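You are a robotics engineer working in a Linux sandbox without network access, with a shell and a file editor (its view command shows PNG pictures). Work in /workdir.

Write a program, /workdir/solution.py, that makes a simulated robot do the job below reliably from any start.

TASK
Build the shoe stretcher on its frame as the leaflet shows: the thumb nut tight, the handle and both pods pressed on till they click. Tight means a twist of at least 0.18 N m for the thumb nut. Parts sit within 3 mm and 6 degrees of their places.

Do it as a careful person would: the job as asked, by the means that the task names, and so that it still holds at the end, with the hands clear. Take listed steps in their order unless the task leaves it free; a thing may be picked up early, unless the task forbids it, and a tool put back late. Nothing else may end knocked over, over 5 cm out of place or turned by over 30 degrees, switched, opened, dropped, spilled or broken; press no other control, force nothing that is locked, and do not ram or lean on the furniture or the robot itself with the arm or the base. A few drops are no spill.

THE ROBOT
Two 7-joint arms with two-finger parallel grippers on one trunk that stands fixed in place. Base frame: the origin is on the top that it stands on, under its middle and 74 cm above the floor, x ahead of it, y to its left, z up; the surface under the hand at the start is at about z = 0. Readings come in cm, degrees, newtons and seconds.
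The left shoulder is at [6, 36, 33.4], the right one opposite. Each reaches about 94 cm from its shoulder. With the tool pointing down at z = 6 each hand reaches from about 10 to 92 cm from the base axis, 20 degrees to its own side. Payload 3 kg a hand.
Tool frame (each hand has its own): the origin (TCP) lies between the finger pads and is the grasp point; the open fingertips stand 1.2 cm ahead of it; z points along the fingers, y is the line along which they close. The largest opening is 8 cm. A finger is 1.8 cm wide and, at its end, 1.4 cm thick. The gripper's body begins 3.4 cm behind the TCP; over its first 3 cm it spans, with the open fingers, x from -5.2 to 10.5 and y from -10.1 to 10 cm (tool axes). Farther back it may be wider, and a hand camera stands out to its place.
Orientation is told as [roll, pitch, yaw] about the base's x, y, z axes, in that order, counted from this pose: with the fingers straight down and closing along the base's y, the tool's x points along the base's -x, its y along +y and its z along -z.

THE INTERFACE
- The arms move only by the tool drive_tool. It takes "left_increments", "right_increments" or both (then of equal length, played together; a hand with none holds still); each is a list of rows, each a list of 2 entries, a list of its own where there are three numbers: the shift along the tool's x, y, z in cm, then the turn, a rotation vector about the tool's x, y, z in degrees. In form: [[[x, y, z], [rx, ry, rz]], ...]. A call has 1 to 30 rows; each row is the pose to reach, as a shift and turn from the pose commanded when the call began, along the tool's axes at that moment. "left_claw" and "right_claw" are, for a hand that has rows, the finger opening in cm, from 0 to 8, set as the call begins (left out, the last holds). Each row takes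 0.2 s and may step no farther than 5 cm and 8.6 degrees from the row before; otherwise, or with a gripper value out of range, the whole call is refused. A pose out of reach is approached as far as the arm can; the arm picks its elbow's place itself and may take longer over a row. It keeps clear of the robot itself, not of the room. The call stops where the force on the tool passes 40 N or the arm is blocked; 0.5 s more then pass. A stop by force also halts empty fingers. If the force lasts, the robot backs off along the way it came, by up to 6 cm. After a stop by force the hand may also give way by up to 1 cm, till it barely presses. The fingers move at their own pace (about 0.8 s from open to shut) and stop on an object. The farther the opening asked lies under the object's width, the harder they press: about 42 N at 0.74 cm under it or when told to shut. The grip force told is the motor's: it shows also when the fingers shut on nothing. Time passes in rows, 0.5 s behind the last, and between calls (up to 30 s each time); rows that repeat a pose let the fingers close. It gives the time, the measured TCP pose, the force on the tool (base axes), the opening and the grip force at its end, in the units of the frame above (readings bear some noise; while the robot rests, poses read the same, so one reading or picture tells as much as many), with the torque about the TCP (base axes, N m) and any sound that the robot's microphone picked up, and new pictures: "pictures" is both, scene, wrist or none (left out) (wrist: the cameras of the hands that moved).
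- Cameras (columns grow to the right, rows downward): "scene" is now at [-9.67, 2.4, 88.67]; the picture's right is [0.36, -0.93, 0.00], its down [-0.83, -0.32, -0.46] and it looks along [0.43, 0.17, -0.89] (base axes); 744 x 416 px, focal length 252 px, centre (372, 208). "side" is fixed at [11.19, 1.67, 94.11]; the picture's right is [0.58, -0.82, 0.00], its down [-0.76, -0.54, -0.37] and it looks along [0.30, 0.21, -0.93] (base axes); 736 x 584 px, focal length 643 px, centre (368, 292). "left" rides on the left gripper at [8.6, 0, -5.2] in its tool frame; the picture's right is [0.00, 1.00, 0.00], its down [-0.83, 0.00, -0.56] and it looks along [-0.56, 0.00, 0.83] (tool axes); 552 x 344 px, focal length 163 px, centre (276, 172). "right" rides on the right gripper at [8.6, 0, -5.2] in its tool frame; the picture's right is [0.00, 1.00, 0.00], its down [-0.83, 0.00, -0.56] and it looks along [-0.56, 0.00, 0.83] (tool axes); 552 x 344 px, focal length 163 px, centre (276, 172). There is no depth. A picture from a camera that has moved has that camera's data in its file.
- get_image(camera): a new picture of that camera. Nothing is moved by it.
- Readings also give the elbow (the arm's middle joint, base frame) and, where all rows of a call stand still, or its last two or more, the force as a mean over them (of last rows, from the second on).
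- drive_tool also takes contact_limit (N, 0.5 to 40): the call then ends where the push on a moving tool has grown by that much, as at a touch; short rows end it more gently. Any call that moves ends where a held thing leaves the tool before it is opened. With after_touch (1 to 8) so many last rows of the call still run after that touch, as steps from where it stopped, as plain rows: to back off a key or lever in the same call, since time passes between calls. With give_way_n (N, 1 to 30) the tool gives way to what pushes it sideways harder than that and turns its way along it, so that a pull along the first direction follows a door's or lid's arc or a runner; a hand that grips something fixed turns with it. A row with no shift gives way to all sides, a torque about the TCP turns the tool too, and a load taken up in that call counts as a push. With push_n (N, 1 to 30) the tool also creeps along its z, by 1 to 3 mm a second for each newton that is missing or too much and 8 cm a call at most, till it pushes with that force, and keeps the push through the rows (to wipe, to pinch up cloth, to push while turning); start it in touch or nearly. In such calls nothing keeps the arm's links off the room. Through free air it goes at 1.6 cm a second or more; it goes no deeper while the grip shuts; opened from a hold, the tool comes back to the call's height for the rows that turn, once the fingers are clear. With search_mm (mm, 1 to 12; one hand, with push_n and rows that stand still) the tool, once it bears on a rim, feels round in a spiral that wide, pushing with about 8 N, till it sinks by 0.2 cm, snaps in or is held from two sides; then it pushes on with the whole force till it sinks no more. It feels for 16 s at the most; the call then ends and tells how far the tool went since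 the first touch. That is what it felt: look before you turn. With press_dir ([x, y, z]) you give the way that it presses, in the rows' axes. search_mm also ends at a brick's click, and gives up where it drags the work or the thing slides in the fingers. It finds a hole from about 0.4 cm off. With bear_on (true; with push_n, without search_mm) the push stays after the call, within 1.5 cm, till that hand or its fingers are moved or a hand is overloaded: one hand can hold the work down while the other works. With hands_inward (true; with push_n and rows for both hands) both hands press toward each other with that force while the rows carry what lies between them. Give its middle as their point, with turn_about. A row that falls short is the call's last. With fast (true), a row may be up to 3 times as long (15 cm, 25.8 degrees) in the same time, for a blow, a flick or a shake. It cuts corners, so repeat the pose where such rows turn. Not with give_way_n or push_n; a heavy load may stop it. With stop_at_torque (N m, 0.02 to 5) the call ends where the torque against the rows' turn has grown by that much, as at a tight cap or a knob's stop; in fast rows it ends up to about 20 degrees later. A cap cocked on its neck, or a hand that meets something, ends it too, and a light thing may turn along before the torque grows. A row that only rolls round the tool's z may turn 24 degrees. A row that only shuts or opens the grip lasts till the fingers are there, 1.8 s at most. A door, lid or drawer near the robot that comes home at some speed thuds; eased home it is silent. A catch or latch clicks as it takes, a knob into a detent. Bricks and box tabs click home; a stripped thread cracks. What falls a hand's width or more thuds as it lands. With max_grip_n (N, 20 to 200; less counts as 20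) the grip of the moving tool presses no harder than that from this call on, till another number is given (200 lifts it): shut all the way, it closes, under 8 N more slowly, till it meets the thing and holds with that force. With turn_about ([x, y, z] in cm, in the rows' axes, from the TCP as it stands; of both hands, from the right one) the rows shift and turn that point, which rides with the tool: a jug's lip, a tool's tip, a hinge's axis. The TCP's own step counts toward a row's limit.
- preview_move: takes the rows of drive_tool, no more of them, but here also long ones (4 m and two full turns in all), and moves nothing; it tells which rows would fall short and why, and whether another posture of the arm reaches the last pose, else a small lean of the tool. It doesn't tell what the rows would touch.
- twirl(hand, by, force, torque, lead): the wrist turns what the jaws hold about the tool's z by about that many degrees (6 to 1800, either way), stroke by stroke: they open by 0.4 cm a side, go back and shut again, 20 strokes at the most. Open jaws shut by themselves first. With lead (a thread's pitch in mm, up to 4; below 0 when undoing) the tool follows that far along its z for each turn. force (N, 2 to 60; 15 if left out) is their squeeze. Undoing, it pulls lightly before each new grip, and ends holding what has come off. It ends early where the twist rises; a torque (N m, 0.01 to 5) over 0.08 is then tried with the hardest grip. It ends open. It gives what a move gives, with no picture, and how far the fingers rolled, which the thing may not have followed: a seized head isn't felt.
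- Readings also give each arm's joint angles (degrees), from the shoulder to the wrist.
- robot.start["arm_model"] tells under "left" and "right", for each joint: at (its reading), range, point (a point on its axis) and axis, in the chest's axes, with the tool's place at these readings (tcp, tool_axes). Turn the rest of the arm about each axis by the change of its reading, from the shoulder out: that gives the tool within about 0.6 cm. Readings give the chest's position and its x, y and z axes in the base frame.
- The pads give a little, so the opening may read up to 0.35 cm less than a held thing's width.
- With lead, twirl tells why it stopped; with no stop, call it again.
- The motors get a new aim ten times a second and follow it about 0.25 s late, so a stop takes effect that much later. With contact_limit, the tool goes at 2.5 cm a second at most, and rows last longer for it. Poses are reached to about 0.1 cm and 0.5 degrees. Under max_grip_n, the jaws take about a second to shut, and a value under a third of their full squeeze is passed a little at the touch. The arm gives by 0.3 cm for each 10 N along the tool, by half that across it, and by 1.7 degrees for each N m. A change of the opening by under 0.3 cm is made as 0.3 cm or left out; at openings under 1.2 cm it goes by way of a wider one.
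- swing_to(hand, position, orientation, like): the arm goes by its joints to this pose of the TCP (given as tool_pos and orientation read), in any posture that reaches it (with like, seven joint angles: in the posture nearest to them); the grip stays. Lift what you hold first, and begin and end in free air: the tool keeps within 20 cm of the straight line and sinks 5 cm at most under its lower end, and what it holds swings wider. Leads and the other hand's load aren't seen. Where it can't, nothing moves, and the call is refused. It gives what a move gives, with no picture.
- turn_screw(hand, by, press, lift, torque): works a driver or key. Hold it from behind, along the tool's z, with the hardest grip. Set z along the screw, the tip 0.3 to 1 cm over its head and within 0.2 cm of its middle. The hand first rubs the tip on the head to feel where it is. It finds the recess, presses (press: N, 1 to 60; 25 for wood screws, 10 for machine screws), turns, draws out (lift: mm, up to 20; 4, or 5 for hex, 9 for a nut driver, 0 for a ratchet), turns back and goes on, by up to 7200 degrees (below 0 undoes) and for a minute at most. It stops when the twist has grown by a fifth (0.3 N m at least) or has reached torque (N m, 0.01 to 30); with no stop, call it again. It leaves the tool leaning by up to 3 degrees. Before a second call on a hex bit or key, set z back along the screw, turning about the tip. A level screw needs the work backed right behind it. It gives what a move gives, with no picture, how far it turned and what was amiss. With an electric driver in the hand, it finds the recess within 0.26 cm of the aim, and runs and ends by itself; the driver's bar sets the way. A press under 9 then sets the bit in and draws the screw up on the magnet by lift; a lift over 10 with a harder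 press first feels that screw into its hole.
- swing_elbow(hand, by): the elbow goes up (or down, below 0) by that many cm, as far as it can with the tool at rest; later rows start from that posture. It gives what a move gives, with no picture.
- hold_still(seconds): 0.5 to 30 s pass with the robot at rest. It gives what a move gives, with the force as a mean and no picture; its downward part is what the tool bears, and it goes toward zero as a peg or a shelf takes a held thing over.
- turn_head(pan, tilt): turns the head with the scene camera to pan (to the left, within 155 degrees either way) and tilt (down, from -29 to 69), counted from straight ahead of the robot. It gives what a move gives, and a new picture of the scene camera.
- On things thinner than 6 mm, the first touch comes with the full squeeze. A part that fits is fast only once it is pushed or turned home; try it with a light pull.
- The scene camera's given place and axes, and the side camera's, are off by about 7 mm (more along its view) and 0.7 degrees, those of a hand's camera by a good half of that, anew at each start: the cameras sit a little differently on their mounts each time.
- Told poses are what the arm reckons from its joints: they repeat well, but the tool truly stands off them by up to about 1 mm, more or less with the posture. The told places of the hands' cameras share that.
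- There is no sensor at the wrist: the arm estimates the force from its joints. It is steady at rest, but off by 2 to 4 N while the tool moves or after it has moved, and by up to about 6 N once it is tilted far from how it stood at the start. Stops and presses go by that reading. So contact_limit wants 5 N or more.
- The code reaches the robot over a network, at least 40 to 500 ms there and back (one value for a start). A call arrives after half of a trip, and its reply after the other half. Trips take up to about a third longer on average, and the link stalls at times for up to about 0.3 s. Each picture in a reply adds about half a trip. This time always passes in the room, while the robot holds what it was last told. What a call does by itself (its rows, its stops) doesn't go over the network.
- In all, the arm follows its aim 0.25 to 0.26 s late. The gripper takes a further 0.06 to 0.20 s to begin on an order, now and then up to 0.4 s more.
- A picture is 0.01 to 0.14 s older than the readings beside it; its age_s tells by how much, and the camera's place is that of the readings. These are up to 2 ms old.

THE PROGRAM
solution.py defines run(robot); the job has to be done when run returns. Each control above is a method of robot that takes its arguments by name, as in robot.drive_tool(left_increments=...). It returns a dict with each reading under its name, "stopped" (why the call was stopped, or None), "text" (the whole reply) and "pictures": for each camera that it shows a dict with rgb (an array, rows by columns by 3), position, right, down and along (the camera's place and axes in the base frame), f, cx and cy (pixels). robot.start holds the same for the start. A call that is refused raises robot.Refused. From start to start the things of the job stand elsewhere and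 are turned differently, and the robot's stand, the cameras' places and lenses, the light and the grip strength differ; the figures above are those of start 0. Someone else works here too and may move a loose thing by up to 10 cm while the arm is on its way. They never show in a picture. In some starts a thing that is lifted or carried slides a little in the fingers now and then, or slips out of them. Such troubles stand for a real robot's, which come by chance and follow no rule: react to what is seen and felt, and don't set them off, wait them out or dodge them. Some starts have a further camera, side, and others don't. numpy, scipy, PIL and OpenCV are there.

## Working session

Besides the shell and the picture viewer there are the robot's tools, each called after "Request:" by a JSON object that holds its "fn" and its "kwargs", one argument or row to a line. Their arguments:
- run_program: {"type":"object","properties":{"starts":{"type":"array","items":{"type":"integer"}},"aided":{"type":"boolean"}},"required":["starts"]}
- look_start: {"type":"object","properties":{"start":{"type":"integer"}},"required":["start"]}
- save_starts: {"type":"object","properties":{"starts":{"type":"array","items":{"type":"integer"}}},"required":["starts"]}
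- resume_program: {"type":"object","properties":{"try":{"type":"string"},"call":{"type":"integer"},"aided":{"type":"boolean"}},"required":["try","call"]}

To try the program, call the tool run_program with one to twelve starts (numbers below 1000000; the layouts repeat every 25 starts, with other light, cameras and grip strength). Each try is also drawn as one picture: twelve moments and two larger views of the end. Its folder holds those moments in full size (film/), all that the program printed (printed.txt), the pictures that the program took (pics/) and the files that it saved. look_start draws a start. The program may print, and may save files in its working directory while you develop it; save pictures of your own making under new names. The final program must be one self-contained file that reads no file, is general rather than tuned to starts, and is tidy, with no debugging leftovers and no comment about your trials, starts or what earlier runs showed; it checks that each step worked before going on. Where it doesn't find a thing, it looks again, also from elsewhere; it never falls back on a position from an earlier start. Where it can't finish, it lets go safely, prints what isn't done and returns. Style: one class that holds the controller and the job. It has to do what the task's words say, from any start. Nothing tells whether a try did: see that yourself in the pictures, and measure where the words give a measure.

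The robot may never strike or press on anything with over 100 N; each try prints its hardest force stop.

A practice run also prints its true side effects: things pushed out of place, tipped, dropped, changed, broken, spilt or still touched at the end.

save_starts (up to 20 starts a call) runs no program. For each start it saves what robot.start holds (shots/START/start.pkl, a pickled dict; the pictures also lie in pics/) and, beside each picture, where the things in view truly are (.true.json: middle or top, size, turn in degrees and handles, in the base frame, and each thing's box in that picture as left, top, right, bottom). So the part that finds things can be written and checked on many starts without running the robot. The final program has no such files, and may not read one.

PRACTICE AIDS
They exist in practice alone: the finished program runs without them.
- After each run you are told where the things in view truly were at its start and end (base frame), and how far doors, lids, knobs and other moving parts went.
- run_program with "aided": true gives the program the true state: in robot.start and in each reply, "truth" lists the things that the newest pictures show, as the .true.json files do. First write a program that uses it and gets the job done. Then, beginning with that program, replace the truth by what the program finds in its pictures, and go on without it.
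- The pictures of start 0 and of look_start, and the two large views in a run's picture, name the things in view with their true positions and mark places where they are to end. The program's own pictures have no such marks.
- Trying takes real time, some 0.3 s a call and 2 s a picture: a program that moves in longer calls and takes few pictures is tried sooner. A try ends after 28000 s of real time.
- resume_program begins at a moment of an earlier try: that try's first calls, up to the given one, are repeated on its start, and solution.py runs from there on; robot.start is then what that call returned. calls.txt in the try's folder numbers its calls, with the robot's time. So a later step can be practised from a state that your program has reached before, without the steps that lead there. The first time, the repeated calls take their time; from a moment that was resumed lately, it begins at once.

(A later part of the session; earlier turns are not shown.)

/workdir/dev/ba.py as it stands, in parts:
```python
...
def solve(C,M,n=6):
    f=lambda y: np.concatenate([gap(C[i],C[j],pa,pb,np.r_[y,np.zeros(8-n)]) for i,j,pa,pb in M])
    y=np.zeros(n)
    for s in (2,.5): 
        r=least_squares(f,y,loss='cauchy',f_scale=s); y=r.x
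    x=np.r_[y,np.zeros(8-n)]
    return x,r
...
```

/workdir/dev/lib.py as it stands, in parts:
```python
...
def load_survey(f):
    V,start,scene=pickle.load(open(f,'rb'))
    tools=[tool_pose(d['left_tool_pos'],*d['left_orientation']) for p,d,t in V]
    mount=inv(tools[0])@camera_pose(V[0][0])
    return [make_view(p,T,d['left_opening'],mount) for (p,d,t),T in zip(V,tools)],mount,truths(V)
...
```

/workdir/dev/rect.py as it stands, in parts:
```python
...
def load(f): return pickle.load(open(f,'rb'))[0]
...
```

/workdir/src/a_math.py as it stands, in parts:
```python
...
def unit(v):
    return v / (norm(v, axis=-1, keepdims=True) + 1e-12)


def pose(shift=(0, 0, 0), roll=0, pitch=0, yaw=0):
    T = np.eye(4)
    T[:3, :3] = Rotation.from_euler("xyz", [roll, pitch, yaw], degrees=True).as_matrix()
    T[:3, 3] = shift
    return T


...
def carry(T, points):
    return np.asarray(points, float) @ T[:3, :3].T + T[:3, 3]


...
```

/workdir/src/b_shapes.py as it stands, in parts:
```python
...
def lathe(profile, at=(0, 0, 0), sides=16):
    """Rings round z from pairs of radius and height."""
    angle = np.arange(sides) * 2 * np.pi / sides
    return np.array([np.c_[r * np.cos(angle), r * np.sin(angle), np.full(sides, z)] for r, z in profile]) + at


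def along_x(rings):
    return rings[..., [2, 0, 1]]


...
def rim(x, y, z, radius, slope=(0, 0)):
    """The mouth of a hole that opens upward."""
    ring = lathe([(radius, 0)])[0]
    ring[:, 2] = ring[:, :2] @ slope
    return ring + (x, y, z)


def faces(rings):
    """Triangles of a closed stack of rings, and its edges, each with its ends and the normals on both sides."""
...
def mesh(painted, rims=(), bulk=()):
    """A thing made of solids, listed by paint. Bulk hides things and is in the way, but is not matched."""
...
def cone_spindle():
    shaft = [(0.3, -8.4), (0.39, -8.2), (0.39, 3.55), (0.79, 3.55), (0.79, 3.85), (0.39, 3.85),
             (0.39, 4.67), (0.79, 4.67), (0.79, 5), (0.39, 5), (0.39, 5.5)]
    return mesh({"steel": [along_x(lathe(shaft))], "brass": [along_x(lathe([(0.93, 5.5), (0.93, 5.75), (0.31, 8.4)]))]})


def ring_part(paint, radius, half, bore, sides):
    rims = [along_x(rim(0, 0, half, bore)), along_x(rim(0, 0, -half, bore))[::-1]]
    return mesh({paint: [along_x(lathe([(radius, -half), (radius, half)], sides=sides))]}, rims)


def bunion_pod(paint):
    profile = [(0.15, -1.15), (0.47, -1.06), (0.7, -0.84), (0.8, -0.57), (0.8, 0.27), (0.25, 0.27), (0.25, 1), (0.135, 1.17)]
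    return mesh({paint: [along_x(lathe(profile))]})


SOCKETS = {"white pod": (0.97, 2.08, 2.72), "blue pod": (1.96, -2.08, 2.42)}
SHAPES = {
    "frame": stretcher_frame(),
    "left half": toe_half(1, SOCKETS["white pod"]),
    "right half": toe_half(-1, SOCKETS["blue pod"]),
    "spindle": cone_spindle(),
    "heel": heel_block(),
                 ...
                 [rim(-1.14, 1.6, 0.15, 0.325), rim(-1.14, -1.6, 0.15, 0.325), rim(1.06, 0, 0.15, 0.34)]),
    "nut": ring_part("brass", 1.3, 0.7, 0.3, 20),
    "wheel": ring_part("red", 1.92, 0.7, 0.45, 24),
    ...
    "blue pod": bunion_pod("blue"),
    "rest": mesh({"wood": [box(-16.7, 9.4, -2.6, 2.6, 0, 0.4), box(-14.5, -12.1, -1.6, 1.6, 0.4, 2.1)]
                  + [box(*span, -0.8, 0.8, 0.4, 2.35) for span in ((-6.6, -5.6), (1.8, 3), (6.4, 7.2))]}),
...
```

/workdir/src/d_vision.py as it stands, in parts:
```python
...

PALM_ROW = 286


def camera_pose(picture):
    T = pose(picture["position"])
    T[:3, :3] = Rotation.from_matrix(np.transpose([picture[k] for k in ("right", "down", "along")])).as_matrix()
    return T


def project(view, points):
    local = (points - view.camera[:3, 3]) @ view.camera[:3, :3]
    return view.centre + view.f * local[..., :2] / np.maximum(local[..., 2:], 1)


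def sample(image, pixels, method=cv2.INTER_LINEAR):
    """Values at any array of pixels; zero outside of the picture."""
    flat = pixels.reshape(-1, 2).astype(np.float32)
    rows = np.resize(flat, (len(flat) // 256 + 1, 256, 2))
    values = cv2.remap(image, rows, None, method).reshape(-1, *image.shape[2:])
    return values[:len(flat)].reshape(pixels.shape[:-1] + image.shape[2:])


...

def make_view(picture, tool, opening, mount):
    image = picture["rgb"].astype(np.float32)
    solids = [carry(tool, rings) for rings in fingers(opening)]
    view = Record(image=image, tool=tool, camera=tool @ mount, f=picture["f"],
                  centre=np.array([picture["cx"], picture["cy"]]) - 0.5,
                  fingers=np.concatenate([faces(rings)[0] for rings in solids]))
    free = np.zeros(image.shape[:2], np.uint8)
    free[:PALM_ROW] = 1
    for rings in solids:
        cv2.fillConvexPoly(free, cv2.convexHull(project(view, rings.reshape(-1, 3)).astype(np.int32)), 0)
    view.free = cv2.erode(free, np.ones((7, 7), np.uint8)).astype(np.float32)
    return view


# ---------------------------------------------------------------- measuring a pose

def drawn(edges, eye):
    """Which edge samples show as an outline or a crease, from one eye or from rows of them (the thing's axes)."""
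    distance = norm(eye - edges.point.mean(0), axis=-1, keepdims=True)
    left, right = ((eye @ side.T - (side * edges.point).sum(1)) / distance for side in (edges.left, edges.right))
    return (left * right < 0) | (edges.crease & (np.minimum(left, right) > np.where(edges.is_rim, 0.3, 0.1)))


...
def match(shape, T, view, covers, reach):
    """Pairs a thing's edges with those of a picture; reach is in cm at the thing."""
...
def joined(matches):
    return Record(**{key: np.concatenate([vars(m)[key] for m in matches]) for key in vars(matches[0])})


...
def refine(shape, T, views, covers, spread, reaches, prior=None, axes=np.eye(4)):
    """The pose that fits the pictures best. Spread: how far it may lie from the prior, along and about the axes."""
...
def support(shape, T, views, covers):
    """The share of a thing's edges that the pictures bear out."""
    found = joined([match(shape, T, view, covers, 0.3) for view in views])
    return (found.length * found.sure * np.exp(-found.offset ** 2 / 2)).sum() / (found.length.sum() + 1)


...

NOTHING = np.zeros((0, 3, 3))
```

View /workdir/pics/v1.png

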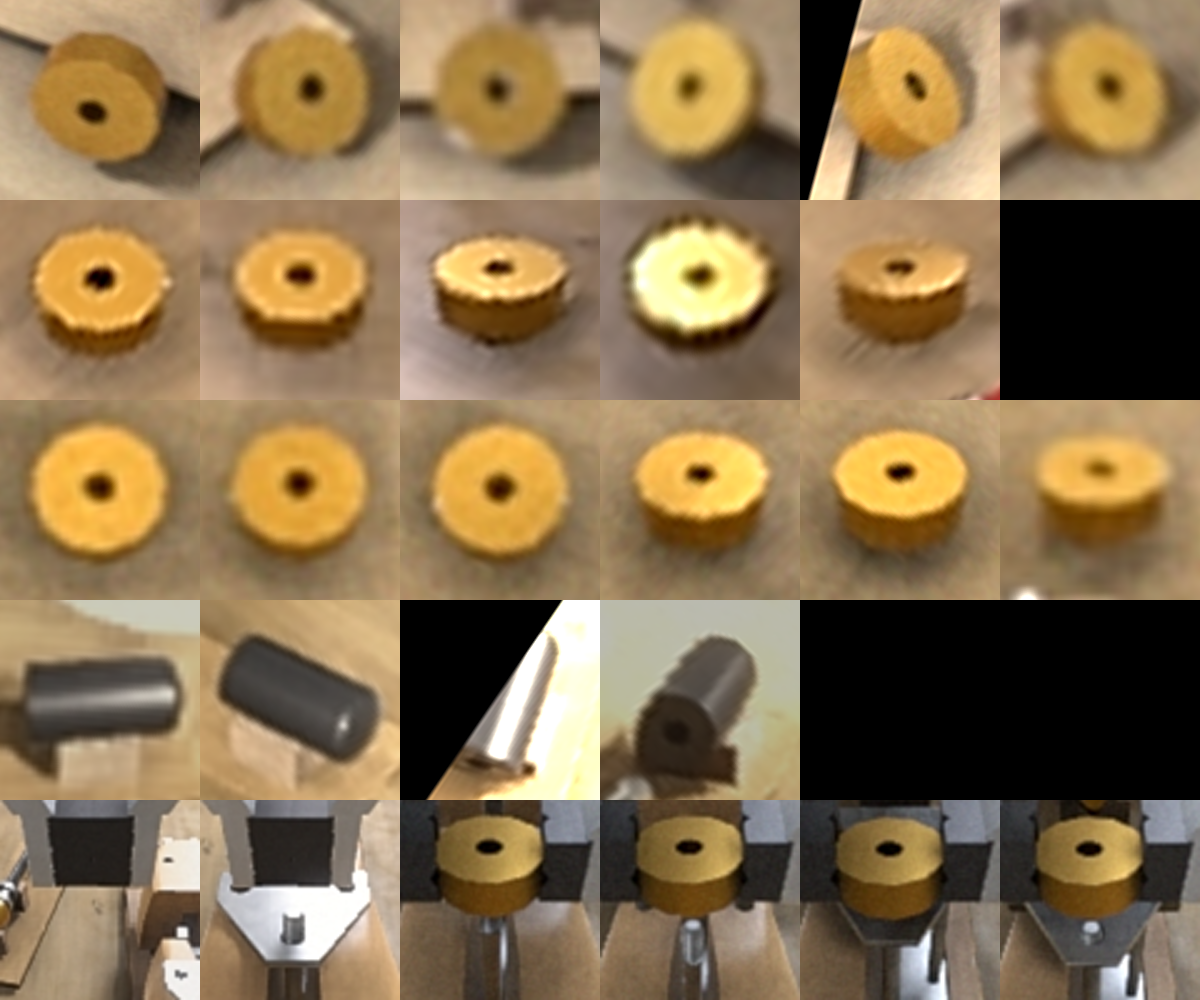

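```bash
cd /workdir; cat > dev/g_lathe.py <<'E'
exec(open('/workdir/dev/lib.py').read())
DB=pickle.load(open('/workdir/dev/db.pk','rb')); data={}
for s in DB:
    if s in('117','109'): continue
    views,mount,tr=load_survey(f'/workdir/runs/019_start{s}/survey.pkl'); M,W=DB[s]
    for v in views: v.camera=v.tool@M
    data[s]=(views,W,tr)
def go(names,prof,rims,sides=24,spread=[1,1,.1,1,1,20],skip=()):
    prof=np.array(prof,float); items=[]
    for s,(views,W,tr) in data.items():
        for n in names:
            if s in skip: continue
            c=W[n][:3,3]; vs=sorted([v for v in views if sample(v.free,project(v,c[None]))[0]>.9],key=lambda v:norm(v.camera[:3,3]-c))[:5]
            items.append([W[n],vs,tr[n]])
    for reach in (.5,.3,.3,.2,.2,.15):
        S=mesh({'a':[along_x(lathe(prof,sides=sides))]},rims(prof)); H=np.eye(prof.size)/.1**2; b=np.zeros(prof.size)
        for it in items:
            T=it[0]=refine(S,it[0],it[1],NOTHING,spread,[reach]); f=joined([match(S,T,v,NOTHING,reach) for v in it[1]])
            p=carry(inv(T),f.points); rx=np.c_[norm(p[:,1:],axis=1),p[:,0]]; g=f.slope@T[:3,:3]; g2=np.c_[(g[:,1:]*unit(p[:,1:])).sum(1),g[:,0]]
            d=prof[1:]-prof[:-1]; t=np.clip(((rx[:,None]-prof[:-1])*d).sum(2)/(d*d).sum(1),0,1); dist=norm(rx[:,None]-prof[:-1]-t[...,None]*d,axis=2); k=dist.argmin(1); r=np.arange(len(k)); t=t[r,k]
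            J=np.zeros((len(k),len(prof),2)); J[r,k]=g2*(1-t)[:,None]; J[r,k+1]+=g2*t[:,None]; J[dist.min(1)>.05]=0; J=J.reshape(len(k),-1)
            w=f.length*f.sure/(1+(f.offset/f.tolerance/2)**2)**2; H+=(J.T*w)@J; b+=(J.T*w)@f.offset
        prof+=np.linalg.solve(H,b).reshape(-1,2)*1.3
    print(names,np.round(prof,2).tolist(),'centre off',np.mean([carry(inv(T),tt[:3,3]) for T,_,tt in items],0),'z',np.mean([T[2,3] for T,_,_ in items]).round(2),'tilt',np.degrees(np.mean([T[2,0] for T,_,_ in items])).round(1))
go(['handle'],[(.1,-2.45),(.6,-2.4),(.94,-2.3),(1.15,-2.15),(1.24,-1.9),(1.24,0),(1.24,2.2)],lambda p:[along_x(rim(0,0,p[-1,1],.41))],spread=[1,1,.1,3,3,20])
go(['nut'],[(1.3,-.7),(1.3,.3)],lambda p:[along_x(rim(0,0,p[0,1],.3))[::-1]],skip=('101',))
go(['wheel'],[(1.92,-.7),(1.92,.7)],lambda p:[along_x(rim(0,0,p[1,1],.45)),along_x(rim(0,0,p[0,1],.45))[::-1]])
go(['white pod','blue pod'],[(0.15, -1.15), (0.47, -1.06), (0.7, -0.84), (0.8, -0.57), (0.8, 0.27), (0.25, 0.27), (0.25, 1), (0.135, 1.17)],lambda p:[])
go(['spindle'],[(0.3, -8.4), (0.39, -8.2),(.39,-3), (0.39, 3.55), (0.79, 3.55), (0.79, 3.85), (0.39, 3.85),(0.39, 4.67), (0.79, 4.67), (0.79, 5), (0.39, 5), (0.39, 5.5),(0.93, 5.5), (0.93, 5.75), (0.31, 8.4)],lambda p:[],sides=16)
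E
python dev/g_lathe.py
```

```text
['handle'] [[0.1, -2.44], [0.59, -2.41], [0.91, -2.26], [1.16, -2.13], [1.2, -1.93], [1.21, 0.0], [1.24, 2.21]] centre off [-0.11 -0.01  0.03] z 2.57 tilt 1.3
['nut'] [[1.29, -0.68], [1.22, 0.25]] centre off [-0.    0.01  0.03] z 0.7 tilt -57.3
['wheel'] [[1.93, -0.7], [1.92, 0.7]] centre off [-0.01  0.02 -0.01] z 3.41 tilt 0.0
['white pod', 'blue pod'] [[0.2, -1.13], [0.45, -1.04], [0.65, -0.91], [0.81, -0.57], [0.78, 0.27], [0.21, 0.13], [0.25, 0.96], [0.11, 1.15]] centre off [ 0.02  0.   -0.02] z 0.82 tilt -0.2
['spindle'] [[0.24, -8.31], [0.4, -8.08], [0.37, -2.97], [0.38, 3.46], [0.79, 3.55], [0.79, 3.89], [0.35, 3.75], [0.39, 4.67], [0.79, 4.66], [0.79, 5.0], [0.34, 4.88], [0.38, 5.49], [0.91, 5.47], [0.99, 5.78], [0.28, 8.47]] centre off [ 0.06 -0.   -0.04] z 2.64 tilt 0.3
```

```bash
cd /workdir; python - <<'E'
import re
s=open('src/b_shapes.py').read()
s=s.replace('''def ring_part(paint, radius, half, bore, sides):
    rims = [along_x(rim(0, 0, half, bore)), along_x(rim(0, 0, -half, bore))[::-1]]
    return mesh({paint: [along_x(lathe([(radius, -half), (radius, half)], sides=sides))]}, rims)


def bunion_pod(paint):
    profile = [(0.15, -1.15), (0.47, -1.06), (0.7, -0.84), (0.8, -0.57), (0.8, 0.27), (0.25, 0.27), (0.25, 1), (0.135, 1.17)]
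    return mesh({paint: [along_x(lathe(profile))]})
''','''def round_part(paint, profile, bores=(), bulk=()):
    """x runs the way that the part is pushed on. Bores: pairs of radius and x."""
    rims = [along_x(rim(0, 0, x, radius))[::int(np.sign(x))] for radius, x in bores]
    return mesh({paint: [along_x(lathe(profile, sides=20))]}, rims, bulk)
''')
a=s.index('    "nut": ring_part'); b=s.index('    "rest": mesh')
s=s[:a]+'''    "nut": round_part("brass", [(1.28, -0.7), (1.26, 0.28)], [(0.3, -0.7)], [along_x(lathe([(0.7, 0.28), (0.7, 0.7)]))]),
    "wheel": round_part("red", [(1.92, -0.7), (1.92, 0.7)], [(0.45, -0.7), (0.45, 0.7)]),
    "handle": round_part("black", [(0.5, -2.31), (0.92, -2.16), (1.15, -1.98), (1.23, -1.75), (1.23, 2.33)], [(0.41, 2.33)]),
    "white pod": round_part("white", POD),
    "blue pod": round_part("blue", POD),
'''+s[b:]
s=s.replace('SOCKETS = {','POD = [(0.15, -1.14), (0.46, -1.05), (0.68, -0.86), (0.8, -0.57), (0.79, 0.27), (0.25, 0.27), (0.25, 1), (0.13, 1.16)]\nSOCKETS = {')
s=s.replace("shaft = [(0.3, -8.4), (0.39, -8.2)","shaft = [(0.24, -8.35), (0.39, -8.1)").replace("(0.93, 5.5), (0.93, 5.75), (0.31, 8.4)","(0.94, 5.5), (0.98, 5.76), (0.29, 8.45)")
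open('src/b_shapes.py','w').write(s)
E
cat > dev/t_col.py <<'E'
exec(open('/workdir/dev/lib.py').read())
DB=pickle.load(open('/workdir/dev/db.pk','rb')); S={}
def tints(v):
    logs=np.log(cv2.GaussianBlur(v.image,(0,0),.8)+12)
    r,g,b=cv2.split(logs); t=cv2.merge([(r+g+b)/3,r-b,r+b-2*g])
    top=t[:215:4,60:-60:4].reshape(-1,3); lo,hi=np.percentile(top[:,1],[40,80]); ref=np.median(top[(top[:,1]>=lo)&(top[:,1]<=hi)],0)
    t=t-ref; return t,ref
for s in DB:
    views,mount,tr=load_survey(f'/workdir/runs/019_start{s}/survey.pkl'); M,W=DB[s]
    for v in views[1:]:
        v.camera=v.tool@M; t,ref=tints(v); eye=v.camera[:3,3]
        for n,T in W.items():
            for paint,(p,nr) in SHAPES[n].coats.items():
                P=carry(T,p); ok=((unit(eye-P)*(nr@T[:3,:3].T)).sum(1)>.45)&(norm(P-eye,axis=1)<38); uv=project(v,P); ok&=sample(v.free,uv)>.9
                if ok.sum()>1: S.setdefault((paint,n),{}).setdefault(s,[]).append(sample(t,uv[ok]))
        P=np.random.uniform((12,W['frame'][1,3]-26,0),(53,W['frame'][1,3]+33,0),(300,3)); uv=project(v,P); ok=(sample(v.free,uv)>.9)&(norm(P-eye,axis=1)<38)
        S.setdefault(('table',''),{}).setdefault(s,[]).append(sample(t,uv[ok]))
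    print(s,ref,end=' ')
print()
for k,d in S.items():
    a=np.concatenate([np.concatenate(x) for x in d.values()]); med=np.array([np.median(np.concatenate(x),0) for x in d.values()])
    print(k,'pct10',np.percentile(a,10,0),'med',np.median(a,0),'pct90',np.percentile(a,90,0),'| start min',med.min(0),'max',med.max(0))
pickle.dump(S,open('/tmp/col.pk','wb'))
im=np.full((800,1600,3),255,np.uint8); col={'table':(120,120,120),'wood':(0,120,255),'steel':(200,200,0),'brass':(0,200,200),'red':(0,0,255),'black':(0,0,0),'white':(255,0,255),'blue':(255,0,0)}
for (p,n),d in sorted(S.items(),key=lambda x:x[0][0]!='table'):
    a=np.concatenate([np.concatenate(x) for x in d.values()]); a=a[np.random.permutation(len(a))[:4000 if p=='table' else 700]]
    for l,u,w in a: cv2.circle(im,(int(450+u*220),int(600-w*400)),1,col[p],-1); cv2.circle(im,(int(1250+u*220),int(400-l*220)),1,col[p],-1)
cv2.imwrite('/workdir/pics/v1.png',im)
E
python dev/t_fit.py >/dev/null; python dev/t_col.py
```

```text
101 [ 5.26  0.29 -0.06] 103 [ 4.37  0.5  -0.15] 106 [ 4.64  0.44 -0.15] 107 [ 4.71  0.44 -0.06] 109 [ 4.76  0.37 -0.11] 113 [ 5.33  0.19 -0.16] 114 [ 5.06  0.41 -0.12] 116 [ 4.64  0.4  -0.1 ] 117 [ 5.15  0.19 -0.1 ] 120 [ 5.09  0.3  -0.08] 123 [ 4.51  0.53 -0.17] 124 [ 5.08  0.47 -0.14] 
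('steel', 'frame') pct10 [-0.44 -0.44  0.08] med [ 0.08 -0.38  0.1 ] pct90 [ 0.51 -0.24  0.12] | start min [-0.25 -0.4   0.1 ] max [ 0.27 -0.35  0.11]
('wood', 'left half') pct10 [-0.57  0.1  -0.03] med [-0.06  0.18 -0.01] pct90 [0.24 0.28 0.02] | start min [-0.39  0.12 -0.02] max [ 0.13  0.27 -0.  ]
('wood', 'right half') pct10 [-0.31  0.07 -0.03] med [ 0.17  0.14 -0.  ] pct90 [0.44 0.21 0.03] | start min [-0.17  0.11 -0.02] max [0.4  0.18 0.01]
('steel', 'spindle') pct10 [-0.27 -0.39  0.04] med [ 0.1  -0.29  0.09] pct90 [ 0.46 -0.07  0.12] | start min [-0.13 -0.36  0.07] max [ 0.27 -0.22  0.11]
('brass', 'spindle') pct10 [-0.6   0.15 -0.36] med [-0.24  0.45 -0.24] pct90 [ 0.37  0.64 -0.09] | start min [-0.44  0.2  -0.29] max [ 0.1   0.52 -0.1 ]
('brass', 'nut') pct10 [-0.82  0.28 -0.43] med [-0.32  0.55 -0.34] pct90 [ 0.21  0.73 -0.16] | start min [-0.58  0.4  -0.38] max [ 0.18  0.6  -0.26]
('white', 'white pod') pct10 [-0.02 -0.36  0.07] med [ 0.38 -0.3   0.09] pct90 [ 0.72 -0.21  0.11] | start min [-0.05 -0.33  0.08] max [ 0.67 -0.23  0.1 ]
('blue', 'blue pod') pct10 [-0.62 -1.23  0.22] med [-0.24 -1.03  0.27] pct90 [ 0.1  -0.7   0.31] | start min [-0.53 -1.2   0.2 ] max [-0.  -0.9  0.3]
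('table', '') pct10 [-0.38 -0.2  -0.02] med [ 0.02 -0.    0.01] pct90 [0.4  0.09 0.1 ] | start min [-0.   -0.01  0.  ] max [0.08 0.   0.01]
('wood', 'heel') pct10 [-0.35 -0.22 -0.05] med [ 0.23  0.12 -0.01] pct90 [0.56 0.3  0.04] | start min [-0.11 -0.01 -0.04] max [0.52 0.21 0.02]
('black', 'handle') pct10 [-0.99 -0.44  0.08] med [-0.53 -0.35  0.14] pct90 [ 0.1  -0.1   0.17] | start min [-0.92 -0.43  0.12] max [-0.1  -0.29  0.16]
('red', 'wheel') pct10 [-1.22  0.48  0.59] med [-0.89  0.8   0.95] pct90 [-0.39  0.98  1.06] | start min [-1.23  0.75  0.91] max [-0.79  0.84  0.97]
('steel', 'yoke') pct10 [-0.41 -0.42  0.08] med [ 0.09 -0.34  0.1 ] pct90 [ 0.54 -0.21  0.13] | start min [-0.33 -0.36  0.09] max [ 0.3  -0.28  0.11]
```

View /workdir/pics/v1.png

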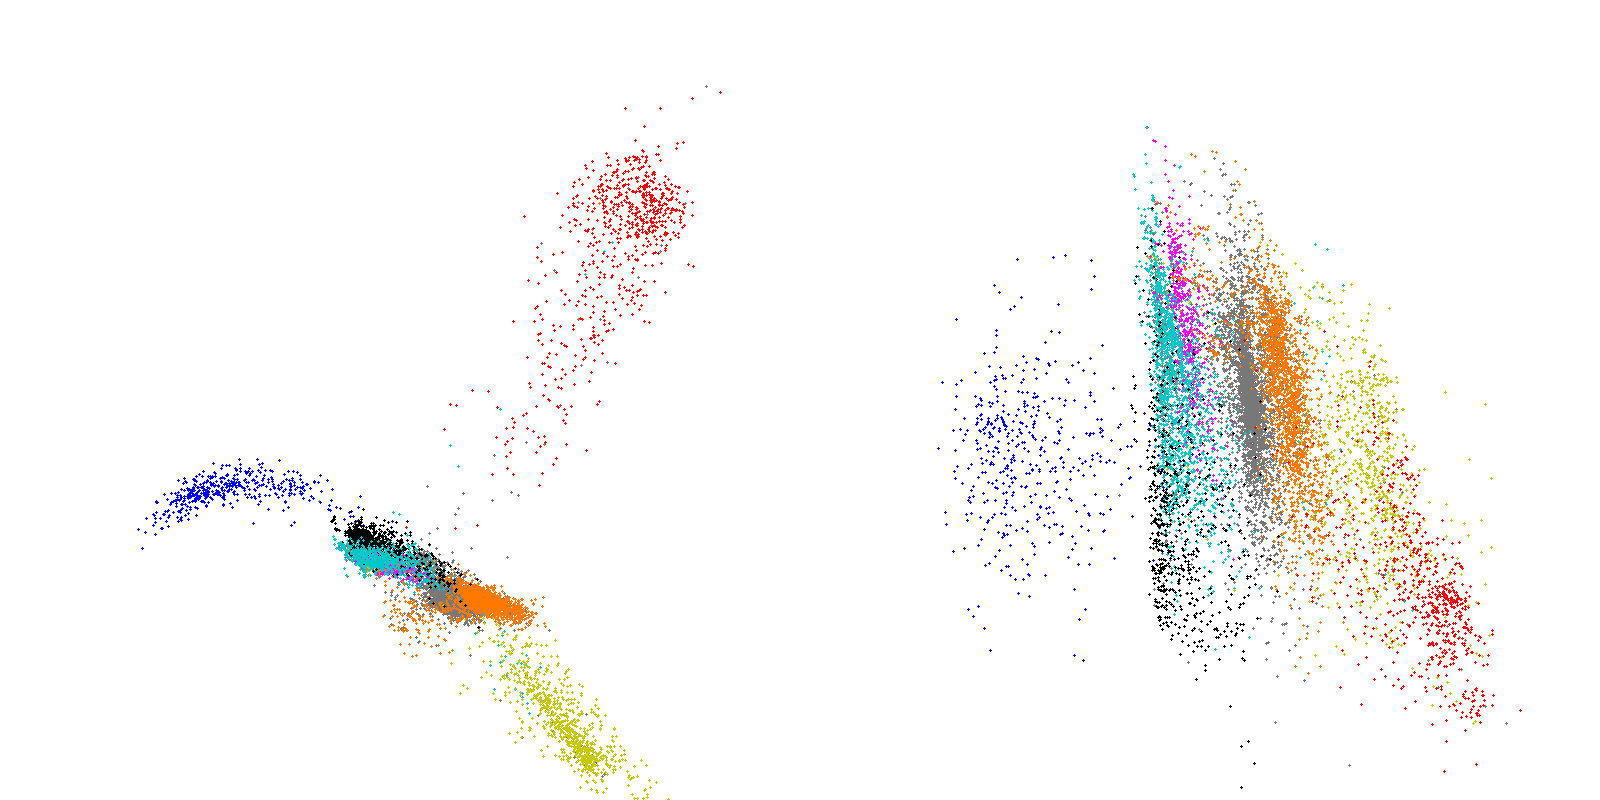

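```bash
cd /workdir; python - <<'E'
s=open('src/d_vision.py').read()
s=s.replace('''PALM_ROW = 286
''','''PALM_ROW = 286
NOTHING = np.zeros((0, 3, 3))

# Ranges of brightness, warmth (red against blue) and purple (both against green), as logarithms against the table top.
PAINTS = {
    "wood": [(-2, 2), (0.07, 0.42), (-0.12, 0.08)],
    "steel": [(-0.9, 2), (-0.6, -0.17), (0, 0.25)],
    "white": [(-0.35, 2), (-0.5, -0.12), (0, 0.2)],
    "black": [(-3, -0.05), (-0.7, -0.2), (0.02, 0.28)],
    "brass": [(-2, 2), (0.2, 1.5), (-1, -0.14)],
    "blue": [(-2, 2), (-2, -0.62), (0.1, 0.6)],
    "red": [(-3, 1), (0.1, 2), (0.4, 2)],
}
''')
s=s.replace('''

NOTHING = np.zeros((0, 3, 3))
''','',1) if False else s
s=s[:s.rindex('\n\nNOTHING = ')]
a=s.index('def make_view'); b=s.index('# ---------------------------------------------------------------- measuring')
s=s[:a]+'''def tints(image):
    red, green, blue = cv2.split(np.log(cv2.GaussianBlur(image, (0, 0), 0.8) + 12))
    light = (red + green + blue) / 3
    tint = cv2.merge([light, red - blue + 0.12 * light, red + blue - 2 * green])
    middle = tint[:215:4, 60:-60:4].reshape(-1, 3)
    low, high = np.percentile(middle[:, 1], [40, 80])
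    return tint - np.median(middle[(middle[:, 1] >= low) & (middle[:, 1] <= high)], 0)


def ridges(tint):
    """For each pixel, how clearly an edge runs near it, as a vector of the doubled angle of its normal."""
    dx, dy = (cv2.Sobel(tint, -1, *order, scale=1 / 8) * np.float32([1, 1.5, 1.5]) for order in ((1, 0), (0, 1)))
    doubled = np.dstack([(dx * dx - dy * dy).sum(2), (2 * dx * dy).sum(2)])
    return cv2.GaussianBlur(doubled / (norm(doubled, axis=2, keepdims=True) + 0.04 ** 2), (0, 0), 1.3)


def paint_map(view, paint):
    """For each pixel, how well it fits a paint. Washed-out pixels tell nothing about the pale paints."""
    if paint not in view.paints:
        low, high = np.float32(PAINTS[paint]).T
        inside = np.minimum(view.tint - low, high - view.tint) / np.float32([0.5, 0.1, 0.08])
        fits = np.clip(inside + 0.5, 0, 1).prod(2)
        if paint not in ("black", "blue", "red"):
            fits = np.maximum(fits, np.clip((view.image.max(2) - 238) / 25, 0, 0.5))
        view.paints[paint] = fits * view.free
    return view.paints[paint]


def make_view(picture, tool, opening, mount):
    image = picture["rgb"].astype(np.float32)
    solids = [carry(tool, rings) for rings in fingers(opening)]
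    view = Record(image=image, tint=tints(image), paints={}, tool=tool, camera=tool @ mount, f=picture["f"],
                  centre=np.array([picture["cx"], picture["cy"]]) - 0.5,
                  fingers=np.concatenate([faces(rings)[0] for rings in solids]))
    free = np.zeros(image.shape[:2], np.uint8)
    free[:PALM_ROW] = 1
    for rings in solids:
        cv2.fillConvexPoly(free, cv2.convexHull(project(view, rings.reshape(-1, 3)).astype(np.int32)), 0)
    view.free = cv2.erode(free, np.ones((5, 5), np.uint8)).astype(np.float32)
    view.ridges = np.dstack([ridges(view.tint) * view.free[..., None], view.free])
    return view


def worth(view, points):
    """How much a picture tells about points: nothing where they are covered or far off."""
    distance = norm(points - view.camera[:3, 3], axis=-1)
    return sample(view.free, project(view, points)) * np.clip((58 - distance) / 40, 0, 1) ** 2


'''+s[b:]
s+='''

# ---------------------------------------------------------------- finding a thing

def likeness(shape, poses, views):
    """How well the pictures show a thing at each of many poses: the shares for its edges and for its paint."""
    R, t, edges = poses[:, :3, :3], poses[:, :3, 3], shape.coarse
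    sums = np.zeros((2 + 2 * len(shape.coats), len(poses)))
    for view in views:
        weight = worth(view, R @ shape.centre + t)
        rows = np.flatnonzero(weight > 0.02)
        weight = weight[rows]
        seen = (inv(view.camera) @ poses[rows]).astype(np.float32)
        eye = -np.einsum("nji,nj->ni", seen[:, :3, :3], seen[:, :3, 3])

        def pixels(which, points):
            local = np.einsum("nij,nj->ni", seen[which, :3, :3], points) + seen[which, :3, 3]
            return view.centre + view.f * local[:, :2] / np.maximum(local[:, 2:], 1)

        def add(slot, which, values):
            sums[slot, rows] += weight * np.bincount(which, values, len(rows))

        which, index = np.nonzero(drawn(edges, eye))
        at = pixels(which, edges.point[index])
        x, y = (pixels(which, edges.point[index] + 0.1 * edges.tangent[index]) - at).T
        length = np.hypot(x, y) + 1e-6
        across, diagonal, free = sample(view.ridges, at).T
        add(0, which, edges.length[index] * ((y * y - x * x) * across - 2 * x * y * diagonal) / length)
        add(1, which, edges.length[index] * length * free)
        for k, (paint, (points, normals)) in enumerate(shape.coats.items()):
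            which, index = np.nonzero(unit(eye - shape.centre) @ normals.T > 0.3)
            at = pixels(which, points[index])
            add(2 + 2 * k, which, sample(paint_map(view, paint), at))
            add(3 + 2 * k, which, sample(view.free, at))
    shares = sums[::2] / (sums[1::2] + 0.1 * sums[1::2].max(1, keepdims=True) + 1e-6)
    return shares[0], shares[1:].mean(0)


def turned_about(poses, point, turns, shifts):
    """Rows of poses, each turned about a point of the thing and shifted, both in the base frame's axes."""
    moved = poses.copy()
    moved[:, :3, :3] = Rotation.from_rotvec(turns, degrees=True).as_matrix() @ poses[:, :3, :3]
    moved[:, :3, 3] += (poses[:, :3, :3] - moved[:, :3, :3]) @ point + shifts
    return moved


def leaders(poses, merit, count, cell):
    """The best poses, no two of them alike."""
    order = np.argsort(-merit)
    keys = np.round(np.c_[poses[:, :3, 3] / cell, 1.5 * poses[:, :3, 0]][order])
    return order[np.sort(np.unique(keys, axis=0, return_index=True)[1])[:count]]


def guesses(shape, stances, views, spots, loose, rng):
    """Likely poses of a thing that stands on one of the spots as in one of the stances, give or take loose."""
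    paint, (points, _) = list(shape.coats.items())[-1]
    core = points.mean(0)
    heights = np.round(stances[:, 2, :3] @ core + stances[:, 2, 3], 0 if len(stances) > 9 else 1)
    poses = []
    for height in np.unique(heights):
        places = np.c_[spots, np.full(len(spots), height)]
        weights = [worth(view, places) for view in views]
        heat = sum(w * sample(paint_map(view, paint), project(view, places)) for w, view in zip(weights, views))
        heat = (heat / (sum(weights) + 0.05)) ** 2 + 1e-4
        count = int(4000 * np.mean(heights == height) * (1 + loose)) + 1
        chosen = rng.choice(stances[heights == height], count)
        shifts = np.c_[rng.choice(spots, count, p=heat / heat.sum()) - (chosen[:, :2, :3] @ core + chosen[:, :2, 3]), np.zeros(count)]
        poses.append(turned_about(chosen, core, np.outer(rng.uniform(-180, 180, count), (0, 0, 1)), shifts))
    poses = np.concatenate(poses)
    for scale in (1, 0.7, 0.5, 0.35, 0.25):
        kept = np.repeat(poses[leaders(poses, sum(likeness(shape, poses, views)), int(120 * scale ** 2), 1.5)], int(14 / scale), 0)
        noise = scale * rng.normal(size=(len(kept), 6)) * rng.uniform(0, 1.3, (len(kept), 1))
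        turns = noise[:, 3:] * (loose, loose, 1) * np.minimum(90 / shape.radius, 40)
        poses = turned_about(kept, core, turns, noise[:, :3] * (1, 1, loose) * (0.4 + 0.06 * shape.radius))
    return poses[leaders(poses, sum(likeness(shape, poses, views)), 5, 1.5)]
'''
open('src/d_vision.py','w').write(s)
E
cat > dev/t_find.py <<'E'
exec(open('/workdir/dev/lib.py').read())
DB=pickle.load(open('/workdir/dev/db.pk','rb')); rng=np.random.default_rng(0)
ST={'frame':[pose()],'left half':[pose()],'right half':[pose()],'heel':[pose()],'spindle':[pose((0,0,2.65)),pose((0,0,.75),pitch=-2.4)],'yoke':[pose((0,0,1.75)),pose((0,0,.15))],'nut':[pose((0,0,.7),pitch=90)],
'wheel':[pose((0,0,3.4)),pose((0,0,1.92)),pose((0,0,.7),pitch=90)],'handle':[pose((0,0,2.58)),pose((0,0,1.23))],'white pod':[pose((0,0,.8))],'blue pod':[pose((0,0,.8))]}
for s in list(DB)[int(sys.argv[1])::2]:
    views,mount,tr=load_survey(f'/workdir/runs/019_start{s}/survey.pkl'); M,W=DB[s]; fy=W['frame'][1,3]; o=[]; t=time.time()
    for n in ST:
        S=SHAPES[n]
        if n=='frame': vs=views[:1]; spots=np.mgrid[15:55:.4,-20:65:.4].reshape(2,-1).T
        else: vs=views[1:]; spots=np.mgrid[7:65:.4,fy-27:fy+38:.4].reshape(2,-1).T
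        G=guesses(S,np.array(ST[n]),vs,spots,0,rng); res=[]
        for T in G:
            c=carry(T,S.centre); near=sorted(vs,key=lambda v:-worth(v,c))[:4]; near=[v for v in near if worth(v,c)>0] or near
            T=refine(S,T,near,NOTHING,[1,1,.2,4,4,20],[.4,.25,.15]); e,p=likeness(S,T[None],near)
            d=norm(carry(T,S.centre)-carry(W[n],S.centre)); a=np.degrees(np.arccos(np.clip(T[:3,0]@W[n][:3,0],-1,1))); a=min(a,180-a) if n=='wheel' else a
            res.append((support(S,T,near,NOTHING),e[0],p[0],d<.5 and a<15))
        good=[r for r in res if r[3]]; bad=[r for r in res if not r[3]]; key=lambda r:r[0]+r[1]+r[2]
        f=lambda r:'%d/%d/%d'%tuple(100*x for x in max(r,key=key)[:3]) if r else '-'
        o.append(f"{n[:2]}{'' if max(res,key=key)[3] else '!!!'} {f(good)} ({f(bad)})")
        for v in views: v.camera=v.tool@M
    print(s,' '.join(o),'%.0fs'%(time.time()-t),flush=True)
E
export OMP_NUM_THREADS=1 OPENBLAS_NUM_THREADS=1; (python dev/t_find.py 0 > /tmp/a.txt 2>&1 &  python dev/t_find.py 1 > /tmp/b.txt 2>&1; wait); cat /tmp/a.txt /tmp/b.txt
```

```text
101 fr 77/40/87 (61/33/87) le 88/62/85 (57/43/83) ri 77/55/84 (34/29/78) he 83/54/64 (41/34/63) sp 83/47/65 (59/31/39) yo!!! - (35/22/90) nu 61/53/85 (51/48/73) wh 84/61/87 (-) ha 91/67/68 (82/60/66) wh 82/38/90 (70/30/82) bl 94/49/85 (79/43/80) 38s
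106 fr 84/40/88 (63/32/90) le 83/58/82 (49/41/78) ri 88/59/82 (61/47/78) he 82/47/82 (47/36/76) sp 85/47/68 (-) yo!!! - (61/43/89) nu 92/70/87 (-) wh 91/73/89 (57/48/82) ha!!! - (29/22/80) wh!!! - (27/9/89) bl 93/43/84 (64/31/79) 44s
109 fr!!! - (67/37/89) le 77/55/78 (-) ri 83/62/85 (-) he 65/39/66 (27/19/62) sp 78/49/75 (58/34/47) yo!!! - (57/45/89) nu 79/75/87 (-) wh 85/70/86 (-) ha 78/66/78 (70/59/78) wh!!! - (33/11/90) bl!!! - (74/46/66) 46s
114 fr 85/41/86 (68/32/87) le 89/58/63 (42/26/77) ri 83/45/81 (64/37/84) he 90/60/79 (62/43/76) sp 87/51/62 (66/25/42) yo 89/65/87 (38/15/90) nu 91/69/86 (-) wh 90/54/86 (-) ha 92/67/64 (52/21/71) wh 89/28/84 (74/21/81) bl 94/54/70 (80/49/68) 42s
117 fr 69/42/87 (51/30/83) le 64/52/83 (22/25/78) ri 63/53/85 (44/42/82) he 69/51/68 (39/33/69) sp 75/45/48 (27/20/83) yo 78/66/87 (56/44/87) nu 83/69/72 (44/55/68) wh 75/61/82 (56/48/84) ha 83/65/52 (74/61/50) wh 72/31/85 (53/18/84) bl 86/42/86 (66/36/75) 43s
123 fr 84/37/88 (63/29/87) le 80/56/76 (38/34/72) ri 89/64/76 (62/51/76) he 86/56/73 (41/33/74) sp 87/49/61 (67/27/62) yo 86/67/89 (38/19/90) nu 90/56/68 (32/21/54) wh 87/72/88 (-) ha!!! - (36/25/90) wh 84/35/87 (60/23/83) bl 93/51/86 (71/41/77) 43s
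103 fr 63/36/89 (43/27/86) le 66/55/78 (37/35/80) ri 83/60/85 (31/28/70) he 76/55/77 (36/34/73) sp 75/45/73 (54/26/64) yo!!! - (28/15/90) nu 84/66/79 (-) wh 84/72/88 (-) ha 81/65/36 (76/60/34) wh!!! - (29/10/90) bl 87/44/84 (74/41/78) 35s
107 fr 86/39/87 (69/33/90) le 85/52/82 (45/36/75) ri 91/64/81 (60/47/78) he 87/56/65 (51/36/59) sp 87/47/75 (69/28/68) yo 89/67/88 (60/41/87) nu 95/64/84 (-) wh 87/72/88 (46/28/80) ha!!! - (33/23/70) wh 93/45/85 (64/35/79) bl 91/50/87 (67/42/80) 35s
113 fr 81/43/87 (56/32/84) le 89/60/80 (49/39/76) ri 77/46/83 (37/30/73) he 78/53/54 (42/32/50) sp 73/36/54 (69/22/52) yo!!! - (34/20/90) nu 83/63/76 (40/38/49) wh 88/67/81 (-) ha 90/69/74 (86/61/75) wh!!! - (37/15/89) bl 89/49/78 (78/49/74) 41s
116 fr 78/35/88 (62/27/90) le 81/55/83 (-) ri 84/54/79 (-) he 79/56/85 (44/36/85) sp 83/49/70 (-) yo!!! - (39/20/90) nu 90/72/88 (-) wh 88/60/85 (62/48/83) ha!!! - (18/14/89) wh 90/47/88 (68/28/81) bl 88/37/78 (82/47/72) 38s
120 fr 85/38/85 (59/29/90) le 90/59/84 (55/40/81) ri 77/47/84 (-) he 84/54/69 (42/33/67) sp 87/53/59 (49/27/57) yo 81/66/88 (52/41/85) nu 93/66/80 (-) wh 86/63/87 (-) ha 92/68/71 (80/62/75) wh 85/43/87 (69/33/79) bl 87/32/67 (73/41/61) 43s
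124 fr!!! - (91/45/89) le 91/59/76 (44/28/72) ri 88/57/79 (-) he 84/46/70 (32/12/61) sp 82/44/62 (70/37/48) yo 85/67/89 (61/42/89) nu 92/66/84 (52/24/44) wh 88/65/86 (-) ha 94/70/70 (87/61/76) wh 86/45/88 (-) bl 94/51/83 (70/41/80) 41s
```

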